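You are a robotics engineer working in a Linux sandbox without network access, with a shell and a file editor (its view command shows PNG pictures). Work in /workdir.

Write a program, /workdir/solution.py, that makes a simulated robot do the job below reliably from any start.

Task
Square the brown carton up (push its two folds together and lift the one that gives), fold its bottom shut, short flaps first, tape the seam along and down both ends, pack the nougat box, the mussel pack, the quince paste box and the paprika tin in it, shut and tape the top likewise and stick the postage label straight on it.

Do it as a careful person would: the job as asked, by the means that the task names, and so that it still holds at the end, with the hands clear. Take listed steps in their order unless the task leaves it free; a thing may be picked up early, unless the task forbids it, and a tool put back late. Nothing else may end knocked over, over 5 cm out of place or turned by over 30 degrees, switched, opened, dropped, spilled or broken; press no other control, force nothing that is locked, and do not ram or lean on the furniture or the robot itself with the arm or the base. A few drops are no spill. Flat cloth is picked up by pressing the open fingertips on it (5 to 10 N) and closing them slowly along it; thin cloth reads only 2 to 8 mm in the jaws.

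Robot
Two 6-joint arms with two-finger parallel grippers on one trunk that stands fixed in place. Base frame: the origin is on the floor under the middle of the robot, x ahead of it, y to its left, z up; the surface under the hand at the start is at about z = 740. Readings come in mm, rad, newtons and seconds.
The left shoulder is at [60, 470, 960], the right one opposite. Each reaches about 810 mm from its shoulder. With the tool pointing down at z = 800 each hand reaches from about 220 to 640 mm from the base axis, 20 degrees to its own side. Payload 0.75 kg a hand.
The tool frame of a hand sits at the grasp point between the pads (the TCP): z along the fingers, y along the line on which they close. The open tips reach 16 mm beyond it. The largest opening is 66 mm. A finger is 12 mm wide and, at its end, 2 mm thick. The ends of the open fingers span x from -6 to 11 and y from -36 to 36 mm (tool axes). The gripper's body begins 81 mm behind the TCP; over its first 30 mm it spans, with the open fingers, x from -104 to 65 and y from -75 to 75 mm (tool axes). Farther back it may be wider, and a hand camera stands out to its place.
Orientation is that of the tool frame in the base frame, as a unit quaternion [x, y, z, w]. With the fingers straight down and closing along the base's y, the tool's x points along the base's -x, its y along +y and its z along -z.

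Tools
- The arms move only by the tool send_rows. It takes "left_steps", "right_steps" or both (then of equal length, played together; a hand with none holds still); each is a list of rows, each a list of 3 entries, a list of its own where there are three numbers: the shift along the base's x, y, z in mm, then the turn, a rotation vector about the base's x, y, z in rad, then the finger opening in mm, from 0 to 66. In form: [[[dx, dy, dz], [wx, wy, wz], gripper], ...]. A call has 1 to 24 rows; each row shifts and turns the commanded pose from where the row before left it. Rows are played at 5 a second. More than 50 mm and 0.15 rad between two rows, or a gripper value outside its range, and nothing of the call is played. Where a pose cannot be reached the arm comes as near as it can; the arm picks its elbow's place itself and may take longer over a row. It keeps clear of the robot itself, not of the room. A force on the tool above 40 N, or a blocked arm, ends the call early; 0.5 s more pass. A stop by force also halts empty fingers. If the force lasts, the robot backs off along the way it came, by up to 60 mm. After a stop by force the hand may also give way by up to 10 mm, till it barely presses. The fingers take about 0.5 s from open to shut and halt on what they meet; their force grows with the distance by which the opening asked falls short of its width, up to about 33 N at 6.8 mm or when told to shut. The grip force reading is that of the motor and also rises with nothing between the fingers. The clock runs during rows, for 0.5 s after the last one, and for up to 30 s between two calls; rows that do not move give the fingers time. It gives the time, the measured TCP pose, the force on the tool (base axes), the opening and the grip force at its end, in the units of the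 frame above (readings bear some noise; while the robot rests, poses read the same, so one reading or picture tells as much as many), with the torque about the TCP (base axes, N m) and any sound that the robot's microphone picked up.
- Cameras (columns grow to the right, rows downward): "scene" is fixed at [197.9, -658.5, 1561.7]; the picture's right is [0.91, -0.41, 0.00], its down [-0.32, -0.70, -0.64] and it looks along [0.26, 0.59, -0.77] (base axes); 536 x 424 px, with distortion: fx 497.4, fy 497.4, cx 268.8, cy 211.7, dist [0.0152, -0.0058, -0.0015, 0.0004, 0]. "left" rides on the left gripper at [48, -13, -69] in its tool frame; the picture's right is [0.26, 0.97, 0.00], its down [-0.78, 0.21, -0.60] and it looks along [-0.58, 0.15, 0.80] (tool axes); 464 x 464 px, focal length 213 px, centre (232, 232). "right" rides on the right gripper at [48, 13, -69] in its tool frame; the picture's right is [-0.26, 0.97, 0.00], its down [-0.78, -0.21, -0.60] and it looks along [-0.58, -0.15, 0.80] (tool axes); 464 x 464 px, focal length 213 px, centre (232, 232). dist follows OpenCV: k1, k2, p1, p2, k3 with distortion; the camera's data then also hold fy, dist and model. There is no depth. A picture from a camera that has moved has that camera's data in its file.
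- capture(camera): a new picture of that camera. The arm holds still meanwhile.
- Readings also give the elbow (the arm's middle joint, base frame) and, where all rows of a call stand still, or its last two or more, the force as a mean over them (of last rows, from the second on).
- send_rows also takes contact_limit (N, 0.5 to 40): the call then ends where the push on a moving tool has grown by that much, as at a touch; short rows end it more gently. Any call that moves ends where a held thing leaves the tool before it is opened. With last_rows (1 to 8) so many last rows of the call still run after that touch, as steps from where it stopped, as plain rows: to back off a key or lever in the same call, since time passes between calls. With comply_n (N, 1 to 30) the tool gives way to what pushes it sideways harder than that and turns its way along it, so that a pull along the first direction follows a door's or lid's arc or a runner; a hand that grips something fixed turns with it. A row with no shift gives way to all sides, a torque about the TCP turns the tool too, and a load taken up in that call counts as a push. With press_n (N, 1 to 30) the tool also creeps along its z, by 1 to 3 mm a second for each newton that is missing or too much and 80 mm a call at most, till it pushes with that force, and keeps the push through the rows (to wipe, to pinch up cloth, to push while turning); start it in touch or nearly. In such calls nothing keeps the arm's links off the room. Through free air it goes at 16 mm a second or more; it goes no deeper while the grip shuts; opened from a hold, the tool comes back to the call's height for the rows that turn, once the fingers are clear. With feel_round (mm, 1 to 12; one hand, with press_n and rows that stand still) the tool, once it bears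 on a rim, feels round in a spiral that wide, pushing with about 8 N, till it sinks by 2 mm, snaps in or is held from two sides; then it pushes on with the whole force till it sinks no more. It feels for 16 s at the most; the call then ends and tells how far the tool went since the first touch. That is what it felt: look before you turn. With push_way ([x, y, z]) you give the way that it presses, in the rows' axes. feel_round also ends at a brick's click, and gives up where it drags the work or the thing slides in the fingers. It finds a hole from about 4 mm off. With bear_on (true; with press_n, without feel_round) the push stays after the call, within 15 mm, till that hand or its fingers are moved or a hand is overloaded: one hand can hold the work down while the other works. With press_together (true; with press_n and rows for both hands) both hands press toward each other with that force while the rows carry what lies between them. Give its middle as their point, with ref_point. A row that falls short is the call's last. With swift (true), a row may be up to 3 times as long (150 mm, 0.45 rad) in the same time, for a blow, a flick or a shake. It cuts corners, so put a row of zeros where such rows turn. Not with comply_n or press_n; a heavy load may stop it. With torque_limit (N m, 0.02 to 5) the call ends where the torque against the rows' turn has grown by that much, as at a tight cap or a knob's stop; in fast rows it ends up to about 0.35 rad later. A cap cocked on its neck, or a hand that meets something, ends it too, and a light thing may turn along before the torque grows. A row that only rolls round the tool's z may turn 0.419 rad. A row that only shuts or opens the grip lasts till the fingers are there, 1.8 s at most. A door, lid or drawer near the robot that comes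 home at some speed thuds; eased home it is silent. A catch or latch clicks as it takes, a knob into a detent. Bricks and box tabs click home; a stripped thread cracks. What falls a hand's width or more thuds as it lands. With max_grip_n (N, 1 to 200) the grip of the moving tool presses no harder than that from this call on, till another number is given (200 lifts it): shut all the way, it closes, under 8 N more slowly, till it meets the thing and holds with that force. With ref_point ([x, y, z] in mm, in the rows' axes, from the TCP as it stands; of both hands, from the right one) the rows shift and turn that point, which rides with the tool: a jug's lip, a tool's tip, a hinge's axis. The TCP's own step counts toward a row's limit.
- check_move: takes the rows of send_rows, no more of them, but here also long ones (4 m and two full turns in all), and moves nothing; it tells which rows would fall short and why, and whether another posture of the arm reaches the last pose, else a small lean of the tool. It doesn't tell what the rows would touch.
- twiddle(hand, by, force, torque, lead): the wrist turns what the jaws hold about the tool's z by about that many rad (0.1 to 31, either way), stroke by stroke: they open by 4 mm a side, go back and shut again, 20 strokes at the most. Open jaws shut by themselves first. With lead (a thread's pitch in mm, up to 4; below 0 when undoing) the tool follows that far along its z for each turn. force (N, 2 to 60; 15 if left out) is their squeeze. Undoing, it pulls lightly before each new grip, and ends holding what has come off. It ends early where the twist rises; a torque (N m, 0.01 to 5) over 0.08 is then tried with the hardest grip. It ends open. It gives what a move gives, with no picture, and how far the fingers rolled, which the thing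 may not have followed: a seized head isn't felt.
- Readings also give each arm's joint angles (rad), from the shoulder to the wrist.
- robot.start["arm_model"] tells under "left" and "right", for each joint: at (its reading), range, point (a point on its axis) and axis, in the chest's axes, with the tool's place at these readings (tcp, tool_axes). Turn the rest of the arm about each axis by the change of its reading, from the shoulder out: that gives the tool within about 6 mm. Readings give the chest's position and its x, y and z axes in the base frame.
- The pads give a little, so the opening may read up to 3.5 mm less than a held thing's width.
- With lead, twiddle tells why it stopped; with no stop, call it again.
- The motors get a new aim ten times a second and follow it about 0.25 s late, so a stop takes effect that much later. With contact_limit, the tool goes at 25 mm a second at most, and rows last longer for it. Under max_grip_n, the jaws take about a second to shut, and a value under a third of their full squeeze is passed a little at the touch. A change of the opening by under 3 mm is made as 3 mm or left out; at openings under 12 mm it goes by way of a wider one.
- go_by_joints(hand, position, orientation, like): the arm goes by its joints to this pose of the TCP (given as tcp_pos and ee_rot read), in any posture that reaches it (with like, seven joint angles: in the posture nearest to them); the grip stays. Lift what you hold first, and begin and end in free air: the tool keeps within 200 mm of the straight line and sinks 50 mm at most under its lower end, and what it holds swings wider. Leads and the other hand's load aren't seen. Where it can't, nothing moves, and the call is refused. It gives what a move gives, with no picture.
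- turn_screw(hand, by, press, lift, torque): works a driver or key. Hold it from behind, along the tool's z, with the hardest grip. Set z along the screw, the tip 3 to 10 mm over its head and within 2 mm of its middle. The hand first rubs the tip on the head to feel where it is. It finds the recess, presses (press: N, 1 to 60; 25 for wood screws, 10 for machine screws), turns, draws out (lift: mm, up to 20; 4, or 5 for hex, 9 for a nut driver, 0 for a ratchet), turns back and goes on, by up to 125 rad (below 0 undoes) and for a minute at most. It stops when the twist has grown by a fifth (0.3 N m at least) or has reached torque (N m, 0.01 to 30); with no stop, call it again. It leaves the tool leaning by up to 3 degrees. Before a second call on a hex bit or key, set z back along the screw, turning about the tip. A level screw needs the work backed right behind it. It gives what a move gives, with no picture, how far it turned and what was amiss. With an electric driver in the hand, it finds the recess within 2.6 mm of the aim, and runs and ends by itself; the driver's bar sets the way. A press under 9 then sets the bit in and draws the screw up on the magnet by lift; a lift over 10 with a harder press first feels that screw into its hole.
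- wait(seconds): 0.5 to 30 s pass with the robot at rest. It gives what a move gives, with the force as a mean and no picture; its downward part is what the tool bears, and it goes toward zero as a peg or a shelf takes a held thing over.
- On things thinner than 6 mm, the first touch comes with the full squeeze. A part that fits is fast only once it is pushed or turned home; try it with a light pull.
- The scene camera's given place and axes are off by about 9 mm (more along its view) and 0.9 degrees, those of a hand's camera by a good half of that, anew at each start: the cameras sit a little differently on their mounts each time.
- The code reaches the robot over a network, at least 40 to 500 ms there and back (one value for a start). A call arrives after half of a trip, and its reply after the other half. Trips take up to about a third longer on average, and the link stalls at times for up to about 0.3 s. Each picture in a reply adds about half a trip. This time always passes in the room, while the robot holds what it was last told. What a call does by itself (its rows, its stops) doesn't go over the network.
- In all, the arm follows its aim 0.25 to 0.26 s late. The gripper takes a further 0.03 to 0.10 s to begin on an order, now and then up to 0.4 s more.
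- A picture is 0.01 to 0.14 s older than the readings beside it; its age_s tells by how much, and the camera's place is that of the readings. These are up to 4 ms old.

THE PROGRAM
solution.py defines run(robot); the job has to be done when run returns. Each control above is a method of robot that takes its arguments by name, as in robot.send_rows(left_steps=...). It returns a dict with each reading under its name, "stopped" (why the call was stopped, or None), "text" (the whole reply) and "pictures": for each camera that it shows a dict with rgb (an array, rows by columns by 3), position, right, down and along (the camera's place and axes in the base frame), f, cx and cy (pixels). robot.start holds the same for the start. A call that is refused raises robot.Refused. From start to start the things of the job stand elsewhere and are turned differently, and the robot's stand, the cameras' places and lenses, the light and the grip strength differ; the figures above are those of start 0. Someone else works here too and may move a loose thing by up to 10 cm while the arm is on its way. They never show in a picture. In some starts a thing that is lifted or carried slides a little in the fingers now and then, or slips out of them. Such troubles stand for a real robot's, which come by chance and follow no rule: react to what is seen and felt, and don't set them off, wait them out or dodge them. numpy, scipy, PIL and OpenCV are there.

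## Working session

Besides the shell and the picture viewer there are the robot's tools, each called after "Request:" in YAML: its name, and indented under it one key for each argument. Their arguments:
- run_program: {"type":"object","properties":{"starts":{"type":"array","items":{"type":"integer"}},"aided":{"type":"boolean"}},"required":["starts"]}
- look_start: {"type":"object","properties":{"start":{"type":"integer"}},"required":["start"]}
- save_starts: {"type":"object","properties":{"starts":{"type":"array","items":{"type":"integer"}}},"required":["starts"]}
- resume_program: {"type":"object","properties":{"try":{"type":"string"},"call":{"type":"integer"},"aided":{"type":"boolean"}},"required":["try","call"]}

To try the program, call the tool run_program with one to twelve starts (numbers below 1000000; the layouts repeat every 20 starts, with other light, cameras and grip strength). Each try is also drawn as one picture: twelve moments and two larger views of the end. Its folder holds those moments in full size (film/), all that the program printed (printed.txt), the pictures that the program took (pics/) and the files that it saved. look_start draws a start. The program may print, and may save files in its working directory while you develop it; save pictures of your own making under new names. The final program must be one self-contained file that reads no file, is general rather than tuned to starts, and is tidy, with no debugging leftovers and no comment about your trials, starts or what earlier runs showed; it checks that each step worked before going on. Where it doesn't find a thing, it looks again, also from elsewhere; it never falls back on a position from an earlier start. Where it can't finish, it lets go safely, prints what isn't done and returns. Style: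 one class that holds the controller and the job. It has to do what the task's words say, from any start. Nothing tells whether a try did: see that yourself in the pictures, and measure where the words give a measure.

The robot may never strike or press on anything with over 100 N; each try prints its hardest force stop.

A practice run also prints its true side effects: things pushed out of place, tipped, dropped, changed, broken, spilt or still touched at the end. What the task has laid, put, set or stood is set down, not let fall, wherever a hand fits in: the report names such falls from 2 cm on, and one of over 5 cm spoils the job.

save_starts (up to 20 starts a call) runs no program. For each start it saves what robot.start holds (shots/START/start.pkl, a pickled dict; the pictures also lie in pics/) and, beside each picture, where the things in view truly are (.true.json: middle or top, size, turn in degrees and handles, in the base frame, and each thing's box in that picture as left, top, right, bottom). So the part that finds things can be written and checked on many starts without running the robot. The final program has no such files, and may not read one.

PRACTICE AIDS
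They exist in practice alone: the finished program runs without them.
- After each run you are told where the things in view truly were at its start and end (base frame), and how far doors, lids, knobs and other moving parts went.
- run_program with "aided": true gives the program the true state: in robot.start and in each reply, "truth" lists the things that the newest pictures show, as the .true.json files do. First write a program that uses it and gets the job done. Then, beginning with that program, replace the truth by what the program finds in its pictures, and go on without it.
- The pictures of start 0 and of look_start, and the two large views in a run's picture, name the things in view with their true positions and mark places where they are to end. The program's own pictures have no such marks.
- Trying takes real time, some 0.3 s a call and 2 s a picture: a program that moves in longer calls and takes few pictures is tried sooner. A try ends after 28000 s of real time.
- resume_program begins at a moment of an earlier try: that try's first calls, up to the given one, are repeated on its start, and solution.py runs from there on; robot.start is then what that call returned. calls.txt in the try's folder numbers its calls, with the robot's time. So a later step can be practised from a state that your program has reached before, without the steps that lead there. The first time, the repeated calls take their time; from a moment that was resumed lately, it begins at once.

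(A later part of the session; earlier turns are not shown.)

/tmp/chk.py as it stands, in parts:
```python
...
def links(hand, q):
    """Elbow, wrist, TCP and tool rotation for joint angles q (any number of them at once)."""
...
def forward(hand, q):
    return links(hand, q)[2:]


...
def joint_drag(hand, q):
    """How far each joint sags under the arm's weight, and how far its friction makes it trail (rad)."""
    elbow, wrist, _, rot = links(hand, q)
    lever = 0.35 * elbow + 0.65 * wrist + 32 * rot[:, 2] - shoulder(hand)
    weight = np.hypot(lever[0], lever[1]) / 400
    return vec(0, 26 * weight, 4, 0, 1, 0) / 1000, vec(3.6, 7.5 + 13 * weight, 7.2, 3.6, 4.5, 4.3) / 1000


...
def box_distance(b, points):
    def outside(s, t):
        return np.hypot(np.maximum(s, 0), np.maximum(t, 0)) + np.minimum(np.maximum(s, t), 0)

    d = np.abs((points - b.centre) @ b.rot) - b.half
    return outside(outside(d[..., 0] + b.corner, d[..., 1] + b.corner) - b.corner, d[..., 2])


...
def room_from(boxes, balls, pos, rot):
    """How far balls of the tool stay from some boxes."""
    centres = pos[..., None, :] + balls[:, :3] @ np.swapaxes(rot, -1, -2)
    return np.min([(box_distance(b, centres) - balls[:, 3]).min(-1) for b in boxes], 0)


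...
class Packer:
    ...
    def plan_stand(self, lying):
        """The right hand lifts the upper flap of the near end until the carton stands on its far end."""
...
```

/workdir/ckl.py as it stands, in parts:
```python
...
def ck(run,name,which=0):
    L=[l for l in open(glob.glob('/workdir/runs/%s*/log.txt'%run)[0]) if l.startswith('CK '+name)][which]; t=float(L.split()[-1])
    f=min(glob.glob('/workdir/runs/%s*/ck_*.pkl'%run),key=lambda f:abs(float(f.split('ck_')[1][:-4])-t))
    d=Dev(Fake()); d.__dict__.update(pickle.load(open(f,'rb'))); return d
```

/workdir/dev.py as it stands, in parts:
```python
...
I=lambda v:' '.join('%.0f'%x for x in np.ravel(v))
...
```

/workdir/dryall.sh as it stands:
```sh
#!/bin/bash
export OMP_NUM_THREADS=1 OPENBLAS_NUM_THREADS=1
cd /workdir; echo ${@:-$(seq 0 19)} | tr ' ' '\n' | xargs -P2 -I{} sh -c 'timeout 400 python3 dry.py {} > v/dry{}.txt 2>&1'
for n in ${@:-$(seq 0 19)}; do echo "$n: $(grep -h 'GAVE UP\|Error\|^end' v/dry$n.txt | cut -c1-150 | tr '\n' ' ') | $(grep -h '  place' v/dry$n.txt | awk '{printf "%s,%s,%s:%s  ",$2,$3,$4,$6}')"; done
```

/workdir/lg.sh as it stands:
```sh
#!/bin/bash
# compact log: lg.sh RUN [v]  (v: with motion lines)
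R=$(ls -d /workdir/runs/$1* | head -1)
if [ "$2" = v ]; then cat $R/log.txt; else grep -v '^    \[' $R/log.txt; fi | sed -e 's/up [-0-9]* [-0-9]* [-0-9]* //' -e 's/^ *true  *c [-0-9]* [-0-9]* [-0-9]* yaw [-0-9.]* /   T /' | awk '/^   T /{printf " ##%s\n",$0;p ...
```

Request:
run_program:
  starts: [270,271,264,290,291,296]
  aided: true

```text
start 270: the program ran to its end; ended at 1503 s after 846 calls; force stops 0; side effects: none; picture: runs/149_start270/film.png
truly, at the start (base frame, mm): brown carton middle [330.0, -305.0, 742.0], turned -73.0 degrees; nougat box middle [332.0, -79.0, 759.0], turned -7.0 degrees; brown carton inside top [290.0, -317.0, 816.0], turned -73.0 degrees; mussel pack middle [330.0, 7.0, 762.0], turned -12.0 degrees; quince paste box middle [470.0, 86.0, 766.0], turned -13.0 degrees; paprika tin middle [451.0, -32.0, 781.0], turned -3.0 degrees; postage label middle [348.0, 121.0, 823.0], turned -9.0 degrees; parcel board middle [386.0, 39.0, 744.0], turned -9.0 degrees; label feeder middle [353.0, 147.0, 785.0], turned -9.0 degrees; brown carton left wall middle [320.0, -273.0, 748.0], turned to 2.0 degrees (shut 90.0, open 0.0); brown carton left bottom flap middle [243.0, -297.0, 748.0], turned to 0.0 degrees (shut 90.0, open 0.0); brown carton front bottom flap middle [249.0, -330.0, 742.0], turned to 0.0 degrees (shut 90.0, open 0.0); brown carton left top flap middle [398.0, -249.0, 748.0], turned to 0.0 degrees (shut 90.0, open 0.0); brown carton front top flap middle [411.0, -279.0, 742.0], turned to 0.0 degrees (shut 90.0, open 0.0); brown carton back wall middle [373.0, -443.0, 751.0], turned to 178.0 degrees (shut 90.0, open 0.0); brown carton back bottom flap middle [291.0, -468.0, 751.0], turned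 to 0.0 degrees (shut 90.0, open 0.0)
truly, at the end (base frame, mm): brown carton middle [320.0, -307.0, 790.0], turned 151.0 degrees; postage label middle [373.0, -219.0, 840.0], turned -121.0 degrees; red tape gun middle [382.0, -643.0, 777.0], turned 10.0 degrees; brown carton front top flap middle [338.0, -275.0, 838.0], turned to 90.5 degrees (shut 90.0, open 0.0); tape gun board middle [386.0, -657.0, 744.0], turned -85.0 degrees; brown carton left top flap middle [417.0, -276.0, 833.0], turned to 92.1 degrees (shut 90.0, open 0.0); brown carton right top flap middle [295.0, -208.0, 833.0], turned to 92.0 degrees (shut 90.0, open 0.0); brown carton back top flap middle [374.0, -209.0, 838.0], turned to 90.4 degrees (shut 90.0, open 0.0); brown carton right wall middle [263.0, -190.0, 790.0], turned to 89.4 degrees (shut 90.0, open 0.0)
truly, parts that move: brown carton left wall turns from 90 (shut) to 0 (open) degrees: 2 at the start, 2 to 135 on the way, 89.4 at the end; brown carton left bottom flap turns from 90 (shut) to 0 (open) degrees: 0 at the start, -0.6 to 150.8 on the way, 89.8 at the end; brown carton front bottom flap turns from 90 (shut) to 0 (open) degrees: 0 at the start, -9 to 90.9 on the way, 90 at the end; brown carton left top flap turns from 90 (shut) to 0 (open) degrees: 0 at the start, -8.8 to 142.4 on the way, 92.1 at the end; brown carton front top flap turns from 90 (shut) to 0 (open) degrees: 0 at the start, -91.8 to 90.8 on the way, 90.5 at the end; brown carton back wall turns from 90 (shut) to 0 (open) degrees: 178 at the start, 45 to 178 on the way, 90.6 at the end; brown carton back bottom flap turns from 90 (shut) to 0 (open) degrees: 0 at the start, -9.7 to 90.6 on the way, 90.2 at the end; brown carton back top flap turns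 from 90 (shut) to 0 (open) degrees: 0 at the start, -84.8 to 90.4 on the way, 90.4 at the end
stand_up: the carton is not as it should be

start 271: the program ran to its end; ended at 1874 s after 912 calls; force stops 0; side effects: none; picture: runs/149_start271/film.png
truly, at the start (base frame, mm): nougat box middle [646.0, 78.0, 759.0], turned 93.0 degrees; brown carton inside top [459.0, -133.0, 816.0], turned -99.0 degrees; mussel pack middle [561.0, 63.0, 762.0], turned 88.0 degrees; quince paste box middle [460.0, 187.0, 766.0], turned 87.0 degrees; paprika tin middle [580.0, 188.0, 781.0], turned 97.0 degrees; postage label middle [446.0, 62.0, 823.0], turned 91.0 degrees; label feeder middle [420.0, 61.0, 785.0], turned 91.0 degrees; brown carton left bottom flap middle [425.0, -94.0, 748.0], turned to 0.0 degrees (shut 90.0, open 0.0); brown carton front bottom flap middle [416.0, -126.0, 742.0], turned to 0.0 degrees (shut 90.0, open 0.0); brown carton back bottom flap middle [393.0, -269.0, 751.0], turned to 0.0 degrees (shut 90.0, open 0.0); brown carton left wall middle [506.0, -108.0, 748.0], turned to 2.0 degrees (shut 90.0, open 0.0); brown carton back wall middle [477.0, -283.0, 751.0], turned to 178.0 degrees (shut 90.0, open 0.0)
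truly, at the end (base frame, mm): brown carton middle [408.0, -194.0, 790.0], turned -179.0 degrees; postage label middle [404.0, -84.0, 840.0], turned 93.0 degrees; red tape gun middle [495.0, -474.0, 777.0], turned -9.0 degrees; tape gun board middle [491.0, -483.0, 744.0], turned -94.0 degrees; brown carton front top flap middle [407.0, -157.0, 838.0], turned to 90.3 degrees (shut 90.0, open 0.0)
truly, parts that move: brown carton left bottom flap turns from 90 (shut) to 0 (open) degrees: 0 at the start, 0 to 153.2 on the way, 89.7 at the end; brown carton front bottom flap turns from 90 (shut) to 0 (open) degrees: 0 at the start, 0 to 90.5 on the way, 90 at the end; brown carton back bottom flap turns from 90 (shut) to 0 (open) degrees: 0 at the start, -1.7 to 90.4 on the way, 90 at the end; brown carton left wall turns from 90 (shut) to 0 (open) degrees: 2 at the start, 2 to 135 on the way, 88.8 at the end; brown carton back wall turns from 90 (shut) to 0 (open) degrees: 178 at the start, 45 to 178 on the way, 91.2 at the end; brown carton left top flap turns from 90 (shut) to 0 (open) degrees: 0 at the start, -1.2 to 142.5 on the way, 90 at the end; brown carton front top flap turns from 90 (shut) to 0 (open) degrees: 0 at the start, -93 to 90.6 on the way, 90.3 at the end; brown carton back top flap turns from 90 (shut) to 0 (open) degrees: 0 at the start, -88.9 to 90.3 on the way, 90.3 at the end
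pack_next: the nougat box was missed
pack_next: the fingers did not get round the nougat box

start 264: the program ran to its end; ended at 1468 s after 842 calls; force stops 0; side effects: none; picture: runs/149_start264/film.png
truly, at the start (base frame, mm): brown carton middle [343.0, -103.0, 742.0], turned -78.0 degrees; nougat box middle [286.0, 214.0, 759.0], turned -87.0 degrees; brown carton inside top [302.0, -112.0, 816.0], turned -78.0 degrees; mussel pack middle [370.0, 230.0, 762.0], turned -92.0 degrees; quince paste box middle [472.0, 106.0, 766.0], turned -93.0 degrees; paprika tin middle [352.0, 105.0, 781.0], turned -83.0 degrees; postage label middle [485.0, 231.0, 823.0], turned -89.0 degrees; brown carton left wall middle [336.0, -71.0, 748.0], turned to 2.0 degrees (shut 90.0, open 0.0); brown carton left top flap middle [416.0, -54.0, 748.0], turned to 0.0 degrees (shut 90.0, open 0.0); brown carton left bottom flap middle [257.0, -89.0, 748.0], turned to 0.0 degrees (shut 90.0, open 0.0); brown carton front top flap middle [426.0, -85.0, 742.0], turned to 0.0 degrees (shut 90.0, open 0.0); brown carton front bottom flap middle [260.0, -121.0, 742.0], turned to 0.0 degrees (shut 90.0, open 0.0); brown carton back wall middle [374.0, -245.0, 751.0], turned to 178.0 degrees (shut 90.0, open 0.0); brown carton back top flap middle [457.0, -227.0, 751.0], turned to 0.0 degrees (shut 90.0, open 0.0); brown carton back bottom flap middle [291.0, -263.0, 751.0], turned to 0.0 degrees (shut 90.0, open 0.0); parcel board middle [411.0, 180.0, 744.0], turned -89.0 degrees
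truly, at the end (base frame, mm): brown carton middle [349.0, -200.0, 790.0], turned 156.0 degrees; postage label middle [396.0, -102.0, 840.0], turned -116.0 degrees; red tape gun middle [425.0, -475.0, 777.0], turned 2.0 degrees; tape gun board middle [419.0, -492.0, 744.0], turned -89.0 degrees; brown carton front top flap middle [364.0, -166.0, 838.0], turned to 90.3 degrees (shut 90.0, open 0.0)
truly, parts that move: brown carton left wall turns from 90 (shut) to 0 (open) degrees: 2 at the start, 2 to 135 on the way, 88.8 at the end; brown carton left top flap turns from 90 (shut) to 0 (open) degrees: 0 at the start, -1.5 to 142.7 on the way, 90 at the end; brown carton left bottom flap turns from 90 (shut) to 0 (open) degrees: 0 at the start, 0 to 155 on the way, 89.7 at the end; brown carton front top flap turns from 90 (shut) to 0 (open) degrees: 0 at the start, -93.1 to 90.4 on the way, 90.3 at the end; brown carton front bottom flap turns from 90 (shut) to 0 (open) degrees: 0 at the start, -0.2 to 90.4 on the way, 90 at the end; brown carton back wall turns from 90 (shut) to 0 (open) degrees: 178 at the start, 45 to 178 on the way, 91.2 at the end; brown carton back top flap turns from 90 (shut) to 0 (open) degrees: 0 at the start, -82.6 to 90.4 on the way, 90.3 at the end; brown carton back bottom flap turns from 90 (shut) to 0 (open) degrees: 0 at the start, -10.5 to 90.4 on the way, 90.1 at the end
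pack_next: the mussel pack was missed
pack_next: the right hand cannot get there

start 290: the program ran to its end; ended at 1719 s after 829 calls; force stops 0; side effects: none; picture: runs/149_start290/film.png
truly, at the start (base frame, mm): brown carton middle [330.0, -305.0, 742.0], turned -73.0 degrees; nougat box middle [332.0, -79.0, 759.0], turned -7.0 degrees; brown carton inside top [290.0, -317.0, 816.0], turned -73.0 degrees; mussel pack middle [330.0, 7.0, 762.0], turned -12.0 degrees; quince paste box middle [470.0, 86.0, 766.0], turned -13.0 degrees; paprika tin middle [451.0, -32.0, 781.0], turned -3.0 degrees; postage label middle [348.0, 121.0, 823.0], turned -9.0 degrees; parcel board middle [386.0, 39.0, 744.0], turned -9.0 degrees; label feeder middle [353.0, 147.0, 785.0], turned -9.0 degrees; brown carton left wall middle [320.0, -273.0, 748.0], turned to 2.0 degrees (shut 90.0, open 0.0); brown carton left bottom flap middle [243.0, -297.0, 748.0], turned to 0.0 degrees (shut 90.0, open 0.0); brown carton front bottom flap middle [249.0, -330.0, 742.0], turned to 0.0 degrees (shut 90.0, open 0.0); brown carton left top flap middle [398.0, -249.0, 748.0], turned to 0.0 degrees (shut 90.0, open 0.0); brown carton front top flap middle [411.0, -279.0, 742.0], turned to 0.0 degrees (shut 90.0, open 0.0); brown carton back wall middle [373.0, -443.0, 751.0], turned to 178.0 degrees (shut 90.0, open 0.0); brown carton back bottom flap middle [291.0, -468.0, 751.0], turned to 0.0 degrees (shut 90.0, open 0.0)
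truly, at the end (base frame, mm): brown carton middle [337.0, -323.0, 790.0], turned 158.0 degrees; postage label middle [378.0, -222.0, 840.0], turned -112.0 degrees; red tape gun middle [382.0, -644.0, 777.0], turned 11.0 degrees; brown carton front top flap middle [351.0, -288.0, 838.0], turned to 90.4 degrees (shut 90.0, open 0.0); tape gun board middle [385.0, -657.0, 744.0], turned -85.0 degrees; brown carton left top flap middle [428.0, -280.0, 833.0], turned to 91.3 degrees (shut 90.0, open 0.0); brown carton right top flap middle [299.0, -226.0, 833.0], turned to 91.6 degrees (shut 90.0, open 0.0); brown carton back top flap middle [376.0, -218.0, 838.0], turned to 90.4 degrees (shut 90.0, open 0.0); brown carton left wall middle [463.0, -293.0, 790.0], turned to 88.4 degrees (shut 90.0, open 0.0); brown carton right wall middle [265.0, -212.0, 790.0], turned to 88.4 degrees (shut 90.0, open 0.0); brown carton back wall middle [390.0, -184.0, 790.0], turned to 91.6 degrees (shut 90.0, open 0.0)
truly, parts that move: brown carton left wall turns from 90 (shut) to 0 (open) degrees: 2 at the start, 2 to 133.5 on the way, 88.4 at the end; brown carton left bottom flap turns from 90 (shut) to 0 (open) degrees: 0 at the start, -0.4 to 151.7 on the way, 89.7 at the end; brown carton front bottom flap turns from 90 (shut) to 0 (open) degrees: 0 at the start, -0.3 to 90.4 on the way, 90 at the end; brown carton left top flap turns from 90 (shut) to 0 (open) degrees: 0 at the start, -1.2 to 142.8 on the way, 91.3 at the end; brown carton front top flap turns from 90 (shut) to 0 (open) degrees: 0 at the start, -92.4 to 90.6 on the way, 90.4 at the end; brown carton back wall turns from 90 (shut) to 0 (open) degrees: 178 at the start, 46.5 to 178 on the way, 91.6 at the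 end; brown carton back bottom flap turns from 90 (shut) to 0 (open) degrees: 0 at the start, -5.7 to 90.3 on the way, 90 at the end; brown carton back top flap turns from 90 (shut) to 0 (open) degrees: 0 at the start, -85.9 to 90.4 on the way, 90.4 at the end
stand_up: the right hand fell short
stand_up: the right hand fell short
pack_next: the fingers did not get round the mussel pack

start 291: the program ran to its end; ended at 1702 s after 896 calls; force stops 0; side effects: none; picture: runs/149_start291/film.png
truly, at the start (base frame, mm): nougat box middle [646.0, 78.0, 759.0], turned 92.0 degrees; brown carton inside top [459.0, -133.0, 816.0], turned -99.0 degrees; mussel pack middle [561.0, 62.0, 762.0], turned 87.0 degrees; quince paste box middle [460.0, 187.0, 766.0], turned 86.0 degrees; paprika tin middle [580.0, 188.0, 781.0], turned 96.0 degrees; postage label middle [446.0, 61.0, 823.0], turned 90.0 degrees; label feeder middle [420.0, 61.0, 785.0], turned 90.0 degrees; brown carton left bottom flap middle [425.0, -95.0, 748.0], turned to 0.0 degrees (shut 90.0, open 0.0); brown carton front bottom flap middle [416.0, -126.0, 742.0], turned to 0.0 degrees (shut 90.0, open 0.0); brown carton back bottom flap middle [393.0, -269.0, 751.0], turned to 0.0 degrees (shut 90.0, open 0.0); parcel board middle [521.0, 112.0, 744.0], turned 90.0 degrees; brown carton left wall middle [506.0, -108.0, 748.0], turned to 2.0 degrees (shut 90.0, open 0.0); brown carton back wall middle [477.0, -283.0, 751.0], turned to 178.0 degrees (shut 90.0, open 0.0); brown carton left top flap middle [586.0, -121.0, 748.0], turned to 0.0 degrees (shut 90.0, open 0.0); brown carton front top flap middle [584.0, -154.0, 742.0], turned to 0.0 degrees (shut 90.0,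 open 0.0); brown carton back top flap middle [561.0, -297.0, 751.0], turned to 0.0 degrees (shut 90.0, open 0.0)
truly, at the end (base frame, mm): brown carton middle [407.0, -188.0, 790.0], turned -179.0 degrees; postage label middle [406.0, -82.0, 840.0], turned 93.0 degrees; red tape gun middle [497.0, -477.0, 777.0], turned -12.0 degrees; tape gun board middle [491.0, -483.0, 744.0], turned -95.0 degrees; brown carton front top flap middle [407.0, -151.0, 838.0], turned to 90.3 degrees (shut 90.0, open 0.0)
truly, parts that move: brown carton left bottom flap turns from 90 (shut) to 0 (open) degrees: 0 at the start, 0 to 152.5 on the way, 89.7 at the end; brown carton front bottom flap turns from 90 (shut) to 0 (open) degrees: 0 at the start, -0.1 to 90.4 on the way, 90 at the end; brown carton back bottom flap turns from 90 (shut) to 0 (open) degrees: 0 at the start, -1.5 to 90.3 on the way, 90 at the end; brown carton left wall turns from 90 (shut) to 0 (open) degrees: 2 at the start, 2 to 135 on the way, 89 at the end; brown carton back wall turns from 90 (shut) to 0 (open) degrees: 178 at the start, 45 to 178 on the way, 91 at the end; brown carton left top flap turns from 90 (shut) to 0 (open) degrees: 0 at the start, -0.9 to 142.4 on the way, 90 at the end; brown carton front top flap turns from 90 (shut) to 0 (open) degrees: 0 at the start, -91.9 to 90.6 on the way, 90.3 at the end; brown carton back top flap turns from 90 (shut) to 0 (open) degrees: 0 at the start, -88.5 to 90.3 on the way, 90.3 at the end
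pack_next: the mussel pack was missed

start 296: the program ran to its end; ended at 2089 s after 1082 calls; force stops 0; side effects: none; picture: runs/149_start296/film.png
truly, at the start (base frame, mm): nougat box middle [578.0, 4.0, 759.0], turned 89.0 degrees; brown carton inside top [438.0, -253.0, 816.0], turned -100.0 degrees; mussel pack middle [492.0, -6.0, 762.0], turned 84.0 degrees; quince paste box middle [399.0, 124.0, 766.0], turned 83.0 degrees; paprika tin middle [519.0, 118.0, 781.0], turned 93.0 degrees; postage label middle [377.0, 0.0, 823.0], turned 87.0 degrees; label feeder middle [351.0, 2.0, 785.0], turned 87.0 degrees; parcel board middle [455.0, 46.0, 744.0], turned 87.0 degrees; brown carton left bottom flap middle [405.0, -214.0, 748.0], turned to 0.0 degrees (shut 90.0, open 0.0); brown carton front bottom flap middle [396.0, -246.0, 742.0], turned to 0.0 degrees (shut 90.0, open 0.0); brown carton back bottom flap middle [370.0, -388.0, 751.0], turned to 0.0 degrees (shut 90.0, open 0.0); brown carton left wall middle [485.0, -229.0, 748.0], turned to 2.0 degrees (shut 90.0, open 0.0); brown carton back wall middle [454.0, -404.0, 751.0], turned to 178.0 degrees (shut 90.0, open 0.0); brown carton left top flap middle [565.0, -243.0, 748.0], turned to 0.0 degrees (shut 90.0, open 0.0); brown carton front top flap middle [563.0, -276.0, 742.0], turned to 0.0 degrees (shut 90.0, open 0.0); brown carton back top flap middle [537.0, -419.0, 751.0], turned to 0.0 degrees (shut 90.0, open 0.0)
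truly, at the end (base frame, mm): brown carton middle [357.0, -285.0, 790.0], turned 155.0 degrees; postage label middle [376.0, -248.0, 840.0], turned 62.0 degrees; brown carton front top flap middle [373.0, -252.0, 838.0], turned to 90.4 degrees (shut 90.0, open 0.0); red tape gun middle [453.0, -627.0, 777.0], turned 5.0 degrees; tape gun board middle [450.0, -637.0, 744.0], turned -84.0 degrees; brown carton left top flap middle [450.0, -248.0, 834.0], turned to 90.7 degrees (shut 90.0, open 0.0); brown carton right top flap middle [325.0, -187.0, 833.0], turned to 91.3 degrees (shut 90.0, open 0.0); brown carton back top flap middle [402.0, -183.0, 838.0], turned to 90.4 degrees (shut 90.0, open 0.0); brown carton left wall middle [484.0, -263.0, 790.0], turned to 88.6 degrees (shut 90.0, open 0.0); brown carton right wall middle [291.0, -172.0, 790.0], turned to 88.6 degrees (shut 90.0, open 0.0)
truly, parts that move: brown carton left bottom flap turns from 90 (shut) to 0 (open) degrees: 0 at the start, 0 to 153.4 on the way, 89.7 at the end; brown carton front bottom flap turns from 90 (shut) to 0 (open) degrees: 0 at the start, -0.1 to 90.4 on the way, 90 at the end; brown carton back bottom flap turns from 90 (shut) to 0 (open) degrees: 0 at the start, -1.5 to 90 on the way, 90 at the end; brown carton left wall turns from 90 (shut) to 0 (open) degrees: 2 at the start, 2 to 135 on the way, 88.6 at the end; brown carton back wall turns from 90 (shut) to 0 (open) degrees: 178 at the start, 45 to 178 on the way, 91.4 at the end; brown carton left top flap turns from 90 (shut) to 0 (open) degrees: 0 at the start, -1.1 to 142.5 on the way, 90.7 at the end; brown carton front top flap turns from 90 (shut) to 0 (open) degrees: 0 at the start, -91.9 to 90.7 on the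 way, 90.4 at the end; brown carton back top flap turns from 90 (shut) to 0 (open) degrees: 0 at the start, -84.5 to 90.5 on the way, 90.4 at the end
open_up: the left hand cannot get there
pack_next: stopped in row 4 (right hand): the held thing left the tool; the commanded pose is now the measured one
seal: stopped in row 5 (right hand): the held thing left the tool; the commanded pose is now the measured one
```

```bash
cd /workdir; (./dryall.sh > v/dryall.txt 2>&1 &) ; W=200 ./lg.sh 149_start270 | sed -n '1,/== shutting/p' | head -50; echo; W=200 ./lg.sh 149_start290 | sed -n '1,/== shutting/p' | grep -v 'fit ' | head -40
```

```text
== looking over the table t 0
   flat e 0.61 c 0.59 c 356 -373 742 yaw -72.2 th 0 fl 0 0 0 0 | 0 0 0 0 | true c 351 -374 746 yaw -72.7 up 0 0 100 th 2 fl 0 0 0 0 | 0 0 0 0
frame: yaw 0.7 shift at centre 1 4 -2 res ['1 -1 0', '-0 -1 0', '0 -1 0', '0 -0 0', '-1 -1 0', '-0 1 0', '-0 3 3'] edge 204 []
offsets [array([ 0.08, -0.25,  0.95, -1.91,  0.15, -2.64]), array([-0.09,  0.15,  0.07,  2.21, -1.84, -5.33])] c 356 -373 742 yaw -72.2 th 0 fl 0 0 0 0 | 0 0 0 0
== squaring the carton up t 116
  place 349 -344 -88 strain 12.3 now 356 -373 -72 strain inf (16 s)
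CK drag 349 -344 call 55 t 148
   [64] fit 0.35 c 357 -372 742 yaw -72.2 th 0 fl 0 0 0 0 | 0 0 0 0 (lrs, 0 s) ##   T th 2 fl 0 0 0 0 | 0 0 0 0  err 1 -2 -3 -0.2
   flat e 0.54 c 0.50 c 357 -366 742 yaw -78.2 th 0 fl 0 0 0 0 | 0 0 0 0 | true c 355 -365 745 yaw -77.7 up 0 -0 100 th 2 fl -0 0 0 0 | 0 0 0 0
CK drag 349 -344 call 78 t 178
   [84] fit 0.38 c 354 -366 742 yaw -77.7 th 0 fl 0 0 0 0 | 0 0 0 0 (lrs, 0 s) ##   T th 2 fl -0 0 0 0 | 0 0 0 0  err -1 -1 -3 -0.1
   flat e 0.57 c 0.52 c 351 -346 742 yaw -78.0 th 0 fl 0 0 0 0 | 0 0 0 0 | true c 350 -345 745 yaw -77.4 up 0 -0 100 th 2 fl 0 0 0 0 | 0 0 0 0
CK drag 349 -344 call 95 t 196
   [103] fit 0.37 c 351 -345 742 yaw -77.8 th 0 fl 0 0 0 0 | 0 0 0 0 (lrs, 0 s) ##   T th 2 fl 0 -0 0 0 | 0 0 0 0  err 1 1 -3 -0.4
   flat e 0.54 c 0.51 c 345 -346 742 yaw -86.9 th 0 fl 0 0 0 0 | 0 0 0 0 | true c 346 -346 745 yaw -86.9 up 0 0 100 th 2 fl 0 -0 0 0 | 0 0 0 0
CK open_up  call 115 t 222
   [122] fit 0.39 c 348 -346 742 yaw -86.3 th 0 fl 0 0 0 0 | 0 0 0 0 (lrs, 0 s) ##   T th 2 fl 0 -0 0 0 | 0 0 0 0  err 2 -0 -3 0.7
   [145] fit 0.47 c 342 -308 794 yaw -86.2 th 46 fl 0 0 0 0 | 0 0 0 0 (lrs, 1 s) ##   T th 45 fl 0 -0 0 0 | 0 0 0 1  err -1 -1 1 -0.2
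CK shove 451 -320 call 146 t 274
   [152] fit 0.47 c 343 -308 794 yaw -86.5 th 46 fl 0 0 0 0 | 0 0 0 0 (lrs, 0 s) ##   T th 45 fl 0 -0 0 0 | 0 0 0 1  err 0 -1 1 -0.5
   [161] fit 0.47 c 444 -314 790 yaw -86.2 th 41 fl 0 0 0 0 | 0 0 0 0 (lrs, 1 s) ##   T th 42 fl 0 -0 0 0 | 0 -0 0 1  err -1 -0 -1 -0.0
CK stand_up  call 162 t 302
   [166] fit 0.44 c 445 -314 790 yaw -85.5 th 41 fl 0 0 0 0 | 0 0 0 0 (lrs, 0 s) ##   T th 42 fl 0 -0 0 0 | 0 -0 0 1  err 1 -0 -0 0.6
  [172] ! heard thud
   [177] fit 0.12 c 418 -289 860 yaw -107.7 th 65 fl 0 0 0 0 | 0 0 0 0 (lrs, 1 s) ##   T th 37 fl 1 0 -1 -0 | 0 -0 0 -0  err -47 78 74 -68.6
   [183] fit 0.10 c 465 -327 860 yaw -100.0 th 57 fl 0 0 0 0 | 0 0 0 0 (lrslrs, 5 s) ##   T th 37 fl 1 0 -1 -0 | 0 -0 0 -0  err 0 40 74 -61.0
  FAILED stand_up  : the carton is not as it should be @ see_carton:1490 < stand_up:1981
   [201] fit 0.14 c 468 -327 860 yaw -100.4 th 58 fl 3 0 39 0 | 0 0 0 0 (lrs, 4 s) ##   T th 37 fl 1 0 -1 -0 | 0 -0 0 -0  err 3 39 74 -61.4
   [206] fit 0.15 c 328 -291 766 yaw -97.4 th 20 fl 0 0 0 0 | 0 0 0 0 (lrslrs, 10 s) ##   T th 37 fl 1 0 -1 -0 | 0 1 0 -0  err -137 75 -20 -58.3
   [206] fit 0.14 c 333 -534 897 yaw -98.6 th 45 fl 0 0 0 0 | 0 0 0 0 (lrslrs, 6 s) ##   T th 37 fl 1 0 -1 -0 | 0 1 0 -0  err -132 -168 111 -59.5
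   [209] fit 0.55 c 465 -368 786 yaw -39.4 th 38 fl 0 0 0 0 | 0 0 0 0 (lrslrsrs, 25 s) ##   T th 37 fl 1 0 -1 -0 | 0 1 0 -0  err -0 -1 0 -0.2
CK stand_up  call 210 t 415
   [215] fit 0.48 c 466 -368 786 yaw -38.9 th 38 fl 0 0 0 0 | 0 0 0 0 (lrs, 0 s) ##   T th 37 fl 1 0 -1 -0 | 0 1 0 -0  err 1 -1 0 0.3
   [227] fit 0.45 c 417 -376 860 yaw -40.0 th 45 fl 0 0 0 0 | 0 0 0 0 (lrs, 1 s) ##   T th 45 fl 1 0 0 -0 | 1 1 0 -2  err -1 1 0 -0.4
  place 392 -251 -63 strain 1.2 now 417 -376 -40 strain inf (2 s)
CK carry 392 -251 call 228 t 444
   [235] fit 0.46 c 417 -376 860 yaw -40.0 th 45 fl 0 0 0 0 | 0 0 0 0 (lrs, 0 s) ##   T th 45 fl 1 0 0 -0 | 1 1 0 -2  err -0 2 0 -0.4
   [246] fit 0.45 c 391 -255 860 yaw -64.4 th 46 fl 0 0 0 0 | 0 0 0 0 (lrs, 2 s) ##   T th 46 fl -0 0 0 -0 | 1 1 0 -2  err 0 1 0 -0.3
CK bend_square  call 247 t 479
   [254] fit 0.43 c 389 -255 860 yaw -64.4 th 46 fl 0 0 0 0 | 0 0 0 0 (lrs, 0 s) ##   T th 46 fl -0 0 0 -0 | 1 1 0 -2  err -1 1 0 -0.3
   [266] fit 0.48 c 396 -278 860 yaw -64.9 th 86 fl 0 0 0 3 | 0 0 0 0 (lrs, 2 s) ##   T th 87 fl -0 0 -0 2 | 1 1 1 2  err 0 1 0 -0.1
== shutting and taping its bottom t 515

== looking over the table t 0
   flat e 0.60 c 0.67 c 356 -372 742 yaw -72.0 th 0 fl 0 0 0 0 | 0 0 0 0 | true c 351 -374 746 yaw -72.7 up 0 0 100 th 2 fl 0 0 0 0 | 0 0 0 0
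frame: yaw 0.8 shift at centre 2 5 -2 res ['0 -1 0', '-0 -1 0', '1 -1 0', '0 0 0', '-1 -1 0', '-0 0 0', '-0 3 3'] edge 207 []
offsets [array([-0.11, -0.21,  0.98, -1.92,  0.08, -2.33]), array([ 0.03,  0.22,  0.1 ,  2.16, -1.87, -5.15])] c 356 -372 742 yaw -72.0 th 0 fl 0 0 0 0 | 0 0 0 0
== squaring the carton up t 135
  place 352 -347 -89 strain 11.8 now 356 -372 -72 strain inf (17 s)
CK drag 352 -347 call 55 t 167
   flat e 0.56 c 0.53 c 357 -366 742 yaw -78.0 th 0 fl 0 0 0 0 | 0 0 0 0 | true c 356 -366 744 yaw -77.3 up 0 -0 100 th 2 fl 0 0 0 0 | 0 0 0 0
CK drag 352 -347 call 76 t 202
   flat e 0.56 c 0.58 c 351 -368 742 yaw -84.2 th 0 fl 0 0 0 0 | 0 0 0 0 | true c 351 -368 744 yaw -83.5 up 0 0 100 th 2 fl 0 -0 0 0 | 0 0 0 0
CK drag 352 -347 call 97 t 236
   flat e 0.60 c 0.56 c 354 -350 742 yaw -83.9 th 0 fl 0 0 0 0 | 0 0 0 0 | true c 355 -349 744 yaw -83.9 up 0 -0 100 th 2 fl 0 -0 0 0 | 0 0 0 0
CK open_up  call 112 t 256
CK shove 440 -319 call 141 t 316
CK stand_up  call 154 t 338
  [157] ! right hand out of reach, appro row 1 (row 1: the arm would meet the robot's body; short by 6.0 mm and 0.017 rad)
  FAILED stand_up  : the right hand fell short @ follow:992 < settle:1045 < set_about:1562 < stand_up:1973
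CK stand_up  call 166 t 364
  [167] ! right hand out of reach, appro row 18 (row 18: the arm would meet the robot's body; short by 4.0 mm and 0.035 rad)
  [169] ! right hand out of reach, appro row 1 (row 1: the arm would meet the robot's body; short by 5.0 mm and 0.017 rad)
  [171] ! right hand out of reach, appro row 1 (row 1: the arm would meet the robot's body; short by 5.0 mm and 0.017 rad)
  FAILED stand_up  : the right hand fell short @ follow:992 < pass_through:1229 < travel:1248 < begin:1264
CK stand_up  call 180 t 390
  place 386 -262 -73 strain 0.7 now 418 -319 -85 strain inf (2 s)
CK carry 386 -262 call 198 t 427
CK bend_square  call 219 t 471
== shutting and taping its bottom t 515
```

```bash
cd /workdir && W=200 ./lg.sh 149_start290 v | sed -n '/CK stand_up  call 154/,/CK carry/p' | cut -c1-200 | head -40; cat ckl.py; sed -n '/^def hand_balls/,/^def /p' src/10_math.py; grep -n "SHELL\|self.body" src/*.py
```

```text
CK stand_up  call 154 t 338
  [157] ! right hand out of reach, appro row 1 (row 1: the arm would meet the robot's body; short by 6.0 mm and 0.017 rad)
  FAILED stand_up  : the right hand fell short @ follow:992 < settle:1045 < set_about:1562 < stand_up:1973
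    [159] withdraw:1627 r 295 -430 880 e 0 -1 -0 F -2 -0 4 
    [160] withdraw:1637 r 280 -445 945 e -0 -0 -3 F 0 3 -10 
   [165] fit 0.48 c 431 -320 805 yaw -87.5 th 60 fl 0 0 0 0 | 0 0 0 0 (lrs, 1 s) ##   T th 60 fl 0 0 0 -0 | 0 0 0 0  err -1 0 0 -0.2
CK stand_up  call 166 t 364
  [167] ! right hand out of reach, appro row 18 (row 18: the arm would meet the robot's body; short by 4.0 mm and 0.035 rad)
  [169] ! right hand out of reach, appro row 1 (row 1: the arm would meet the robot's body; short by 5.0 mm and 0.017 rad)
  [171] ! right hand out of reach, appro row 1 (row 1: the arm would meet the robot's body; short by 5.0 mm and 0.017 rad)
  FAILED stand_up  : the right hand fell short @ follow:992 < pass_through:1229 < travel:1248 < begin:1264
    [173] withdraw:1627 r 296 -428 876 e 0 -0 -0 F -3 3 3 
    [174] withdraw:1637 r 281 -443 942 e -1 0 -1 F 1 4 -10 
   [179] fit 0.49 c 431 -319 805 yaw -87.3 th 60 fl 0 0 0 0 | 0 0 0 0 (lrs, 1 s) ##   T th 60 fl 0 0 0 -0 | 0 0 0 0  err -1 1 0 0.0
CK stand_up  call 180 t 390
   [186] fit 0.48 c 431 -319 805 yaw -87.5 th 60 fl 0 0 0 0 | 0 0 0 0 (lrs, 0 s) ##   T th 60 fl 0 0 0 -0 | 0 0 0 0  err -0 1 0 -0.1
    [187] stand_up:1974 r 315 -390 868 e -7 1 -2 F -4 1 8 gap 43.6 
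    [188] knead:1569 r 318 -390 880 e -6 -0 -0 F 4 -3 -13 gap 13.8 
    [189] pinch_flap:1576 r 317 -390 881 e -6 0 0 F 3 -1 -2 gap 2.8 
    [190] stand_up:1977 r 486 -384 977 e -2 -2 6 F -13 1 1 gap 2.4 
    [191] stand_up:1979 r 486 -384 975 e -2 -2 4 F -13 2 -2 gap 36.4 
    [192] stand_up:1980 r 489 -416 1007 e -1 -2 4 F 0 1 -6 gap 36.4 
   [197] fit 0.42 c 418 -319 859 yaw -84.6 th 56 fl 0 0 0 0 | 0 0 0 0 (lrs, 1 s) ##   T th 56 fl 0 0 1 -0 | 1 0 0 -1  err 1 1 0 0.2
  place 386 -262 -73 strain 0.7 now 418 -319 -85 strain inf (2 s)
CK carry 386 -262 call 198 t 427
exec(open('/workdir/dev.py').read())
_log=sys.stdout
class Fake:
    class Refused(Exception): pass
    def __init__(s): s.start=pickle.load(open('/workdir/shots/0/start.pkl','rb'))
def ck(run,name,which=0):
    L=[l for l in open(glob.glob('/workdir/runs/%s*/log.txt'%run)[0]) if l.startswith('CK '+name)][which]; t=float(L.split()[-1])
    f=min(glob.glob('/workdir/runs/%s*/ck_*.pkl'%run),key=lambda f:abs(float(f.split('ck_')[1][:-4])-t))
    d=Dev(Fake()); d.__dict__.update(pickle.load(open(f,'rb'))); return d
def hand_balls(hand, opening):
    """Balls that fill the fingers, and balls that fill the rest of the hand, in the tool frame."""
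    fingers, body = [], []
    for side in (-1, 1):
        for z in (15, 6, -4, -15, -27, -40):
            radius, half = 1 + (16 - z) * 0.197, 5 + (16 - z) * 0.41
            fingers += [(x * (half - radius), side * (opening / 2 + radius), z, radius) for x in (-1, 0, 1)]
        body += [(x, side * (opening / 2 + 12), -64, 14) for x in (-9, 9)]
        body += [(-95, side * 15, -107, 10), (-95, side * 15, -133, 10)]
    body += [(x, y, -91, 12) for x in (-24, 14) for y in np.linspace(-64, 64, 7)]
    body += [(x, 13 * SIDE[hand], -84, 16) for x in (34, 51)]
    body += [(x, 0, -120, 25) for x in (-45, -78)]
    body += [(0, 0, z, 35) for z in (-120, -155, -190, -220)]
    return np.array(fingers, float), np.array(body, float)

src/00_head.py:29:SHELL = np.array([(0, 0, -32, 49), (0, 45, -80, 31), (0, -45, -80, 31), (-85, 0, -112, 28), (42, 0, -86, 22),
src/20_motion.py:17:        self.body = [box((0, 0, 724), (360, 1400, 200))] + [box(shoulder(h) - 100 * Z, (200, 200, 120), corner=100) for h in SIDE]
src/20_motion.py:218:            room = np.minimum(room, 3 * (room_from(self.body, SHELL, *forward(hand, q - self.offset[hand])) - 6))
```

```bash
cd /workdir && cat > /tmp/a.py <<'EOF'
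exec(open('/workdir/ckl.py').read())
for w in (0,1,2):
    d=ck('149_start290','stand_up',w); s,=d.plan_stand(d.carton); q=s.q-d.offset['right']; sag,fr=joint_drag('right',q[0])
    p,R=forward('right',q[0]); c=p+SHELL[:,:3]@R.T
    print(I(s.pos[0]),'strain %.1f'%s.strain,I(room_from(d.body,SHELL,*forward('right',q))),'cmd',I(room_from(d.body,SHELL,*forward('right',q[0]-sag))),[I(box_distance(b,c)-SHELL[:,3]) for b in d.body],I(R[:,2]*100),I(R[:,0]*100),I(links('right',q[0])[0]),I(links('right',q[0])[1]))
EOF
OMP_NUM_THREADS=1 python3 /tmp/a.py 2>&1 | cut -c1-300; grep -h "robot's body\|itself" runs/1[2-4]*/log.txt | cut -c1-140 | wc -l;  grep -l "robot's body" runs/1[2-4]*/log.txt
```

```text
292 -424 875 strain 2.3 18 22 23 55 72 106 136 206 272 285 cmd 19 ['59 97 22 83 56 48 51', '789 841 831 925 817 888 922', '61 57 37 109 21 22 18'] 64 76 -8 -73 65 21 197 -609 1195 160 -572 900
292 -423 875 strain 2.3 17 22 23 55 72 106 136 206 272 285 cmd 19 ['59 97 22 83 56 48 51', '788 841 831 925 817 887 921', '61 57 37 109 21 22 17'] 64 76 -8 -73 65 21 197 -609 1195 160 -571 900
293 -424 875 strain 2.3 18 22 24 56 73 106 137 206 272 285 cmd 20 ['59 98 22 84 56 48 51', '788 841 831 925 817 888 922', '61 58 37 109 21 22 18'] 64 76 -8 -74 64 21 198 -609 1195 161 -572 900
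4
runs/149_start290/log.txt
```

```bash
cd /workdir && for r in 271 264 290 291 296; do echo "#### $r"; W=190 ./lg.sh 149_start$r | grep -B5 -A1 FAILED | grep -v "fit \|robot's body\|stand_up" | cut -c1-190; done
```

```text
#### 271
CK pack_next  call 499 t 1084
   move nougat box 655 76 746 92 -> 353 -80 738 120
   tight left plan_move paprika tin 2 @2 (14 -64 -91); feeder 7 @8 (-0 43 -40)
   [501] spot nougat box moved 5.2 e 0.51 c 0.29 656 80 746 93 err 1 -1 0 0.1 tilt 0
   tight left plan_move paprika tin 5 @2 (9 -43 -64); feeder 7 @8 (-0 43 -40)
  FAILED pack_next  : the nougat box was missed @ grasp:1592 < move_good:2477 < relay:2502 < pack_next:2519
CK pack_next  call 519 t 1122
   move nougat box 656 80 746 93 -> 383 -80 738 150
   tight left plan_move paprika tin 5 @2 (-9 43 -64); basin 12 @2 (16 -43 -40)
   [521] spot nougat box moved 3.2 e 0.51 c 0.38 654 80 746 95 err 0 -0 0 -0.2 tilt 0
   tight left plan_move paprika tin 1 @2 (-9 43 -64); feeder 14 @8 (16 -43 -40)
  FAILED pack_next  : the fingers did not get round the nougat box @ grasp:1587 < move_good:2477 < relay:2502 < pack_next:2519
#### 264
   [431] spot mussel pack moved 1.6 e 0.67 c 0.48 367 234 745 89 err 1 -0 0 0.3 tilt 0
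   [445] spot mussel pack moved 2.5 e 0.70 c 0.22 277 -5 737 44 err -1 0 0 -0.4 tilt 0
CK pack_next  call 446 t 813
   move mussel pack 277 -5 737 44 -> 438 -271 744 86
   [449] spot mussel pack moved 1.7 e 0.71 c 0.39 278 -6 737 44 err 0 -1 0 -0.4 tilt 0
  FAILED pack_next  : the mussel pack was missed @ grasp:1592 < move_good:2477 < pack_next:2523
CK pack_next  call 466 t 854
   move mussel pack 278 -6 737 44 -> 438 -269 744 86
   [470] spot mussel pack moved 101.6 e 0.68 c 0.34 285 -105 737 221 err 1 -0 0 -0.4 tilt 0
   no option right plan_move carton flap 12 -13 @2 (14 -64 -91); carton flap 13 -9 @8 (-24 -64 -91)
  FAILED pack_next  : the right hand cannot get there @ choose:1136 < plan_move:2397 < plan_pack:2407 < plan:2516
#### 290
CK shove 440 -319 call 141 t 316
--
CK pack_next  call 495 t 1044
   move mussel pack 330 12 746 169 -> 459 -365 745 73
   tight right plan_move label 1 @2 (-16 -45 -40); carton flap 12 6 @8 (-95 15 -107)
   [497] spot mussel pack moved 0.0 e 0.67 c 0.31 330 12 746 169 err 0 0 0 -0.1 tilt 0
   tight right plan_move label 1 @2 (-16 -45 -40); carton flap 12 6 @8 (-95 15 -107)
  FAILED pack_next  : the fingers did not get round the mussel pack @ grasp:1587 < move_good:2477 < pack_next:2523
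#### 291
CK pack_next  call 438 t 884
   move mussel pack 570 60 747 87 -> 353 -65 739 165
   tight left plan_move label -1 @3 (16 -45 -40); feeder 18 @2 (9 -45 -64)
   [440] spot mussel pack moved 5.1 e 0.69 c 0.46 572 64 747 88 err 0 -1 -0 0.6 tilt 0
   tight left plan_move label 0 @2 (-0 -45 -40); feeder 19 @2 (9 -45 -64)
  FAILED pack_next  : the mussel pack was missed @ grasp:1592 < move_good:2477 < relay:2502 < pack_next:2519
#### 296
CK drag 433 -310 call 164 t 343
   flat e 0.58 c 0.60 c 434 -312 743 yaw -66.9 th 0 fl 0 0 0 0 | 0 0 0 0 | true c 433 -311 745 yaw -67.2 up 0 -0 100 th 2 fl 0 0 0 0 | 0 -0 0 0
CK open_up  call 183 t 374
   no option left plan_open of 540 reach [180 174 174 174 174 174 438 492 528 480 342   0 432] limits [119  81  81  81  81  81 327 399 465 405 267   0 345]
  FAILED open_up  : the left hand cannot get there @ choose:1136 < plan_open:1848 < open_up:1885
   flat e 0.59 c 0.63 c 435 -311 743 yaw -67.0 th 0 fl 0 0 0 0 | 0 0 0 0 | true c 433 -311 745 yaw -67.2 up 0 -0 100 th 2 fl 0 0 0 0 | 0 -0 0 0
--
   [529] spot nougat box moved 32.0 e 0.41 c 0.33 581 -23 747 267 err 2 -29 0 -2.2 tilt 0
   [531] spot nougat box moved 32.7 e 0.44 c 0.33 578 8 747 89 err -1 1 0 -0.0 tilt 0
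   [533] spot nougat box moved 43.5 e 0.42 c 0.36 581 -35 747 268 err 2 -41 0 -1.1 tilt 0
   [535] spot nougat box moved 13.1 e 0.38 c 0.32 582 -23 747 267 err 3 -29 0 -2.2 tilt 0
  [541] STOPPED stopped in row 4 (right hand): the held thing left the tool; the commanded pose is now the measured one
  FAILED pack_next  : stopped in row 4 (right hand): the held thing left the tool; the commanded pose is now the measured one @ follow:992 < glide:1013 < trace:1017 < grasp:1598
   [552] spot nougat box moved 24.2 e 0.57 c 0.44 587 1 747 88 err -0 -0 0 0.2 tilt 0
--
   [837] spot gun moved 6.0 e 0.59 c 0.50 457 -628 776 365 err 0 -0 0 -0.7 tilt 0
  [845] STOPPED stopped in row 5 (right hand): the held thing left the tool; the commanded pose is now the measured one
  FAILED seal  : stopped in row 5 (right hand): the held thing left the tool; the commanded pose is now the measured one @ follow:992 < glide:1013 < trace:1017 < grasp:1598
   [853] spot gun moved 15.1 e 0.73 c 0.61 445 -635 776 366 err 1 -2 0 -0.1 tilt 0
```

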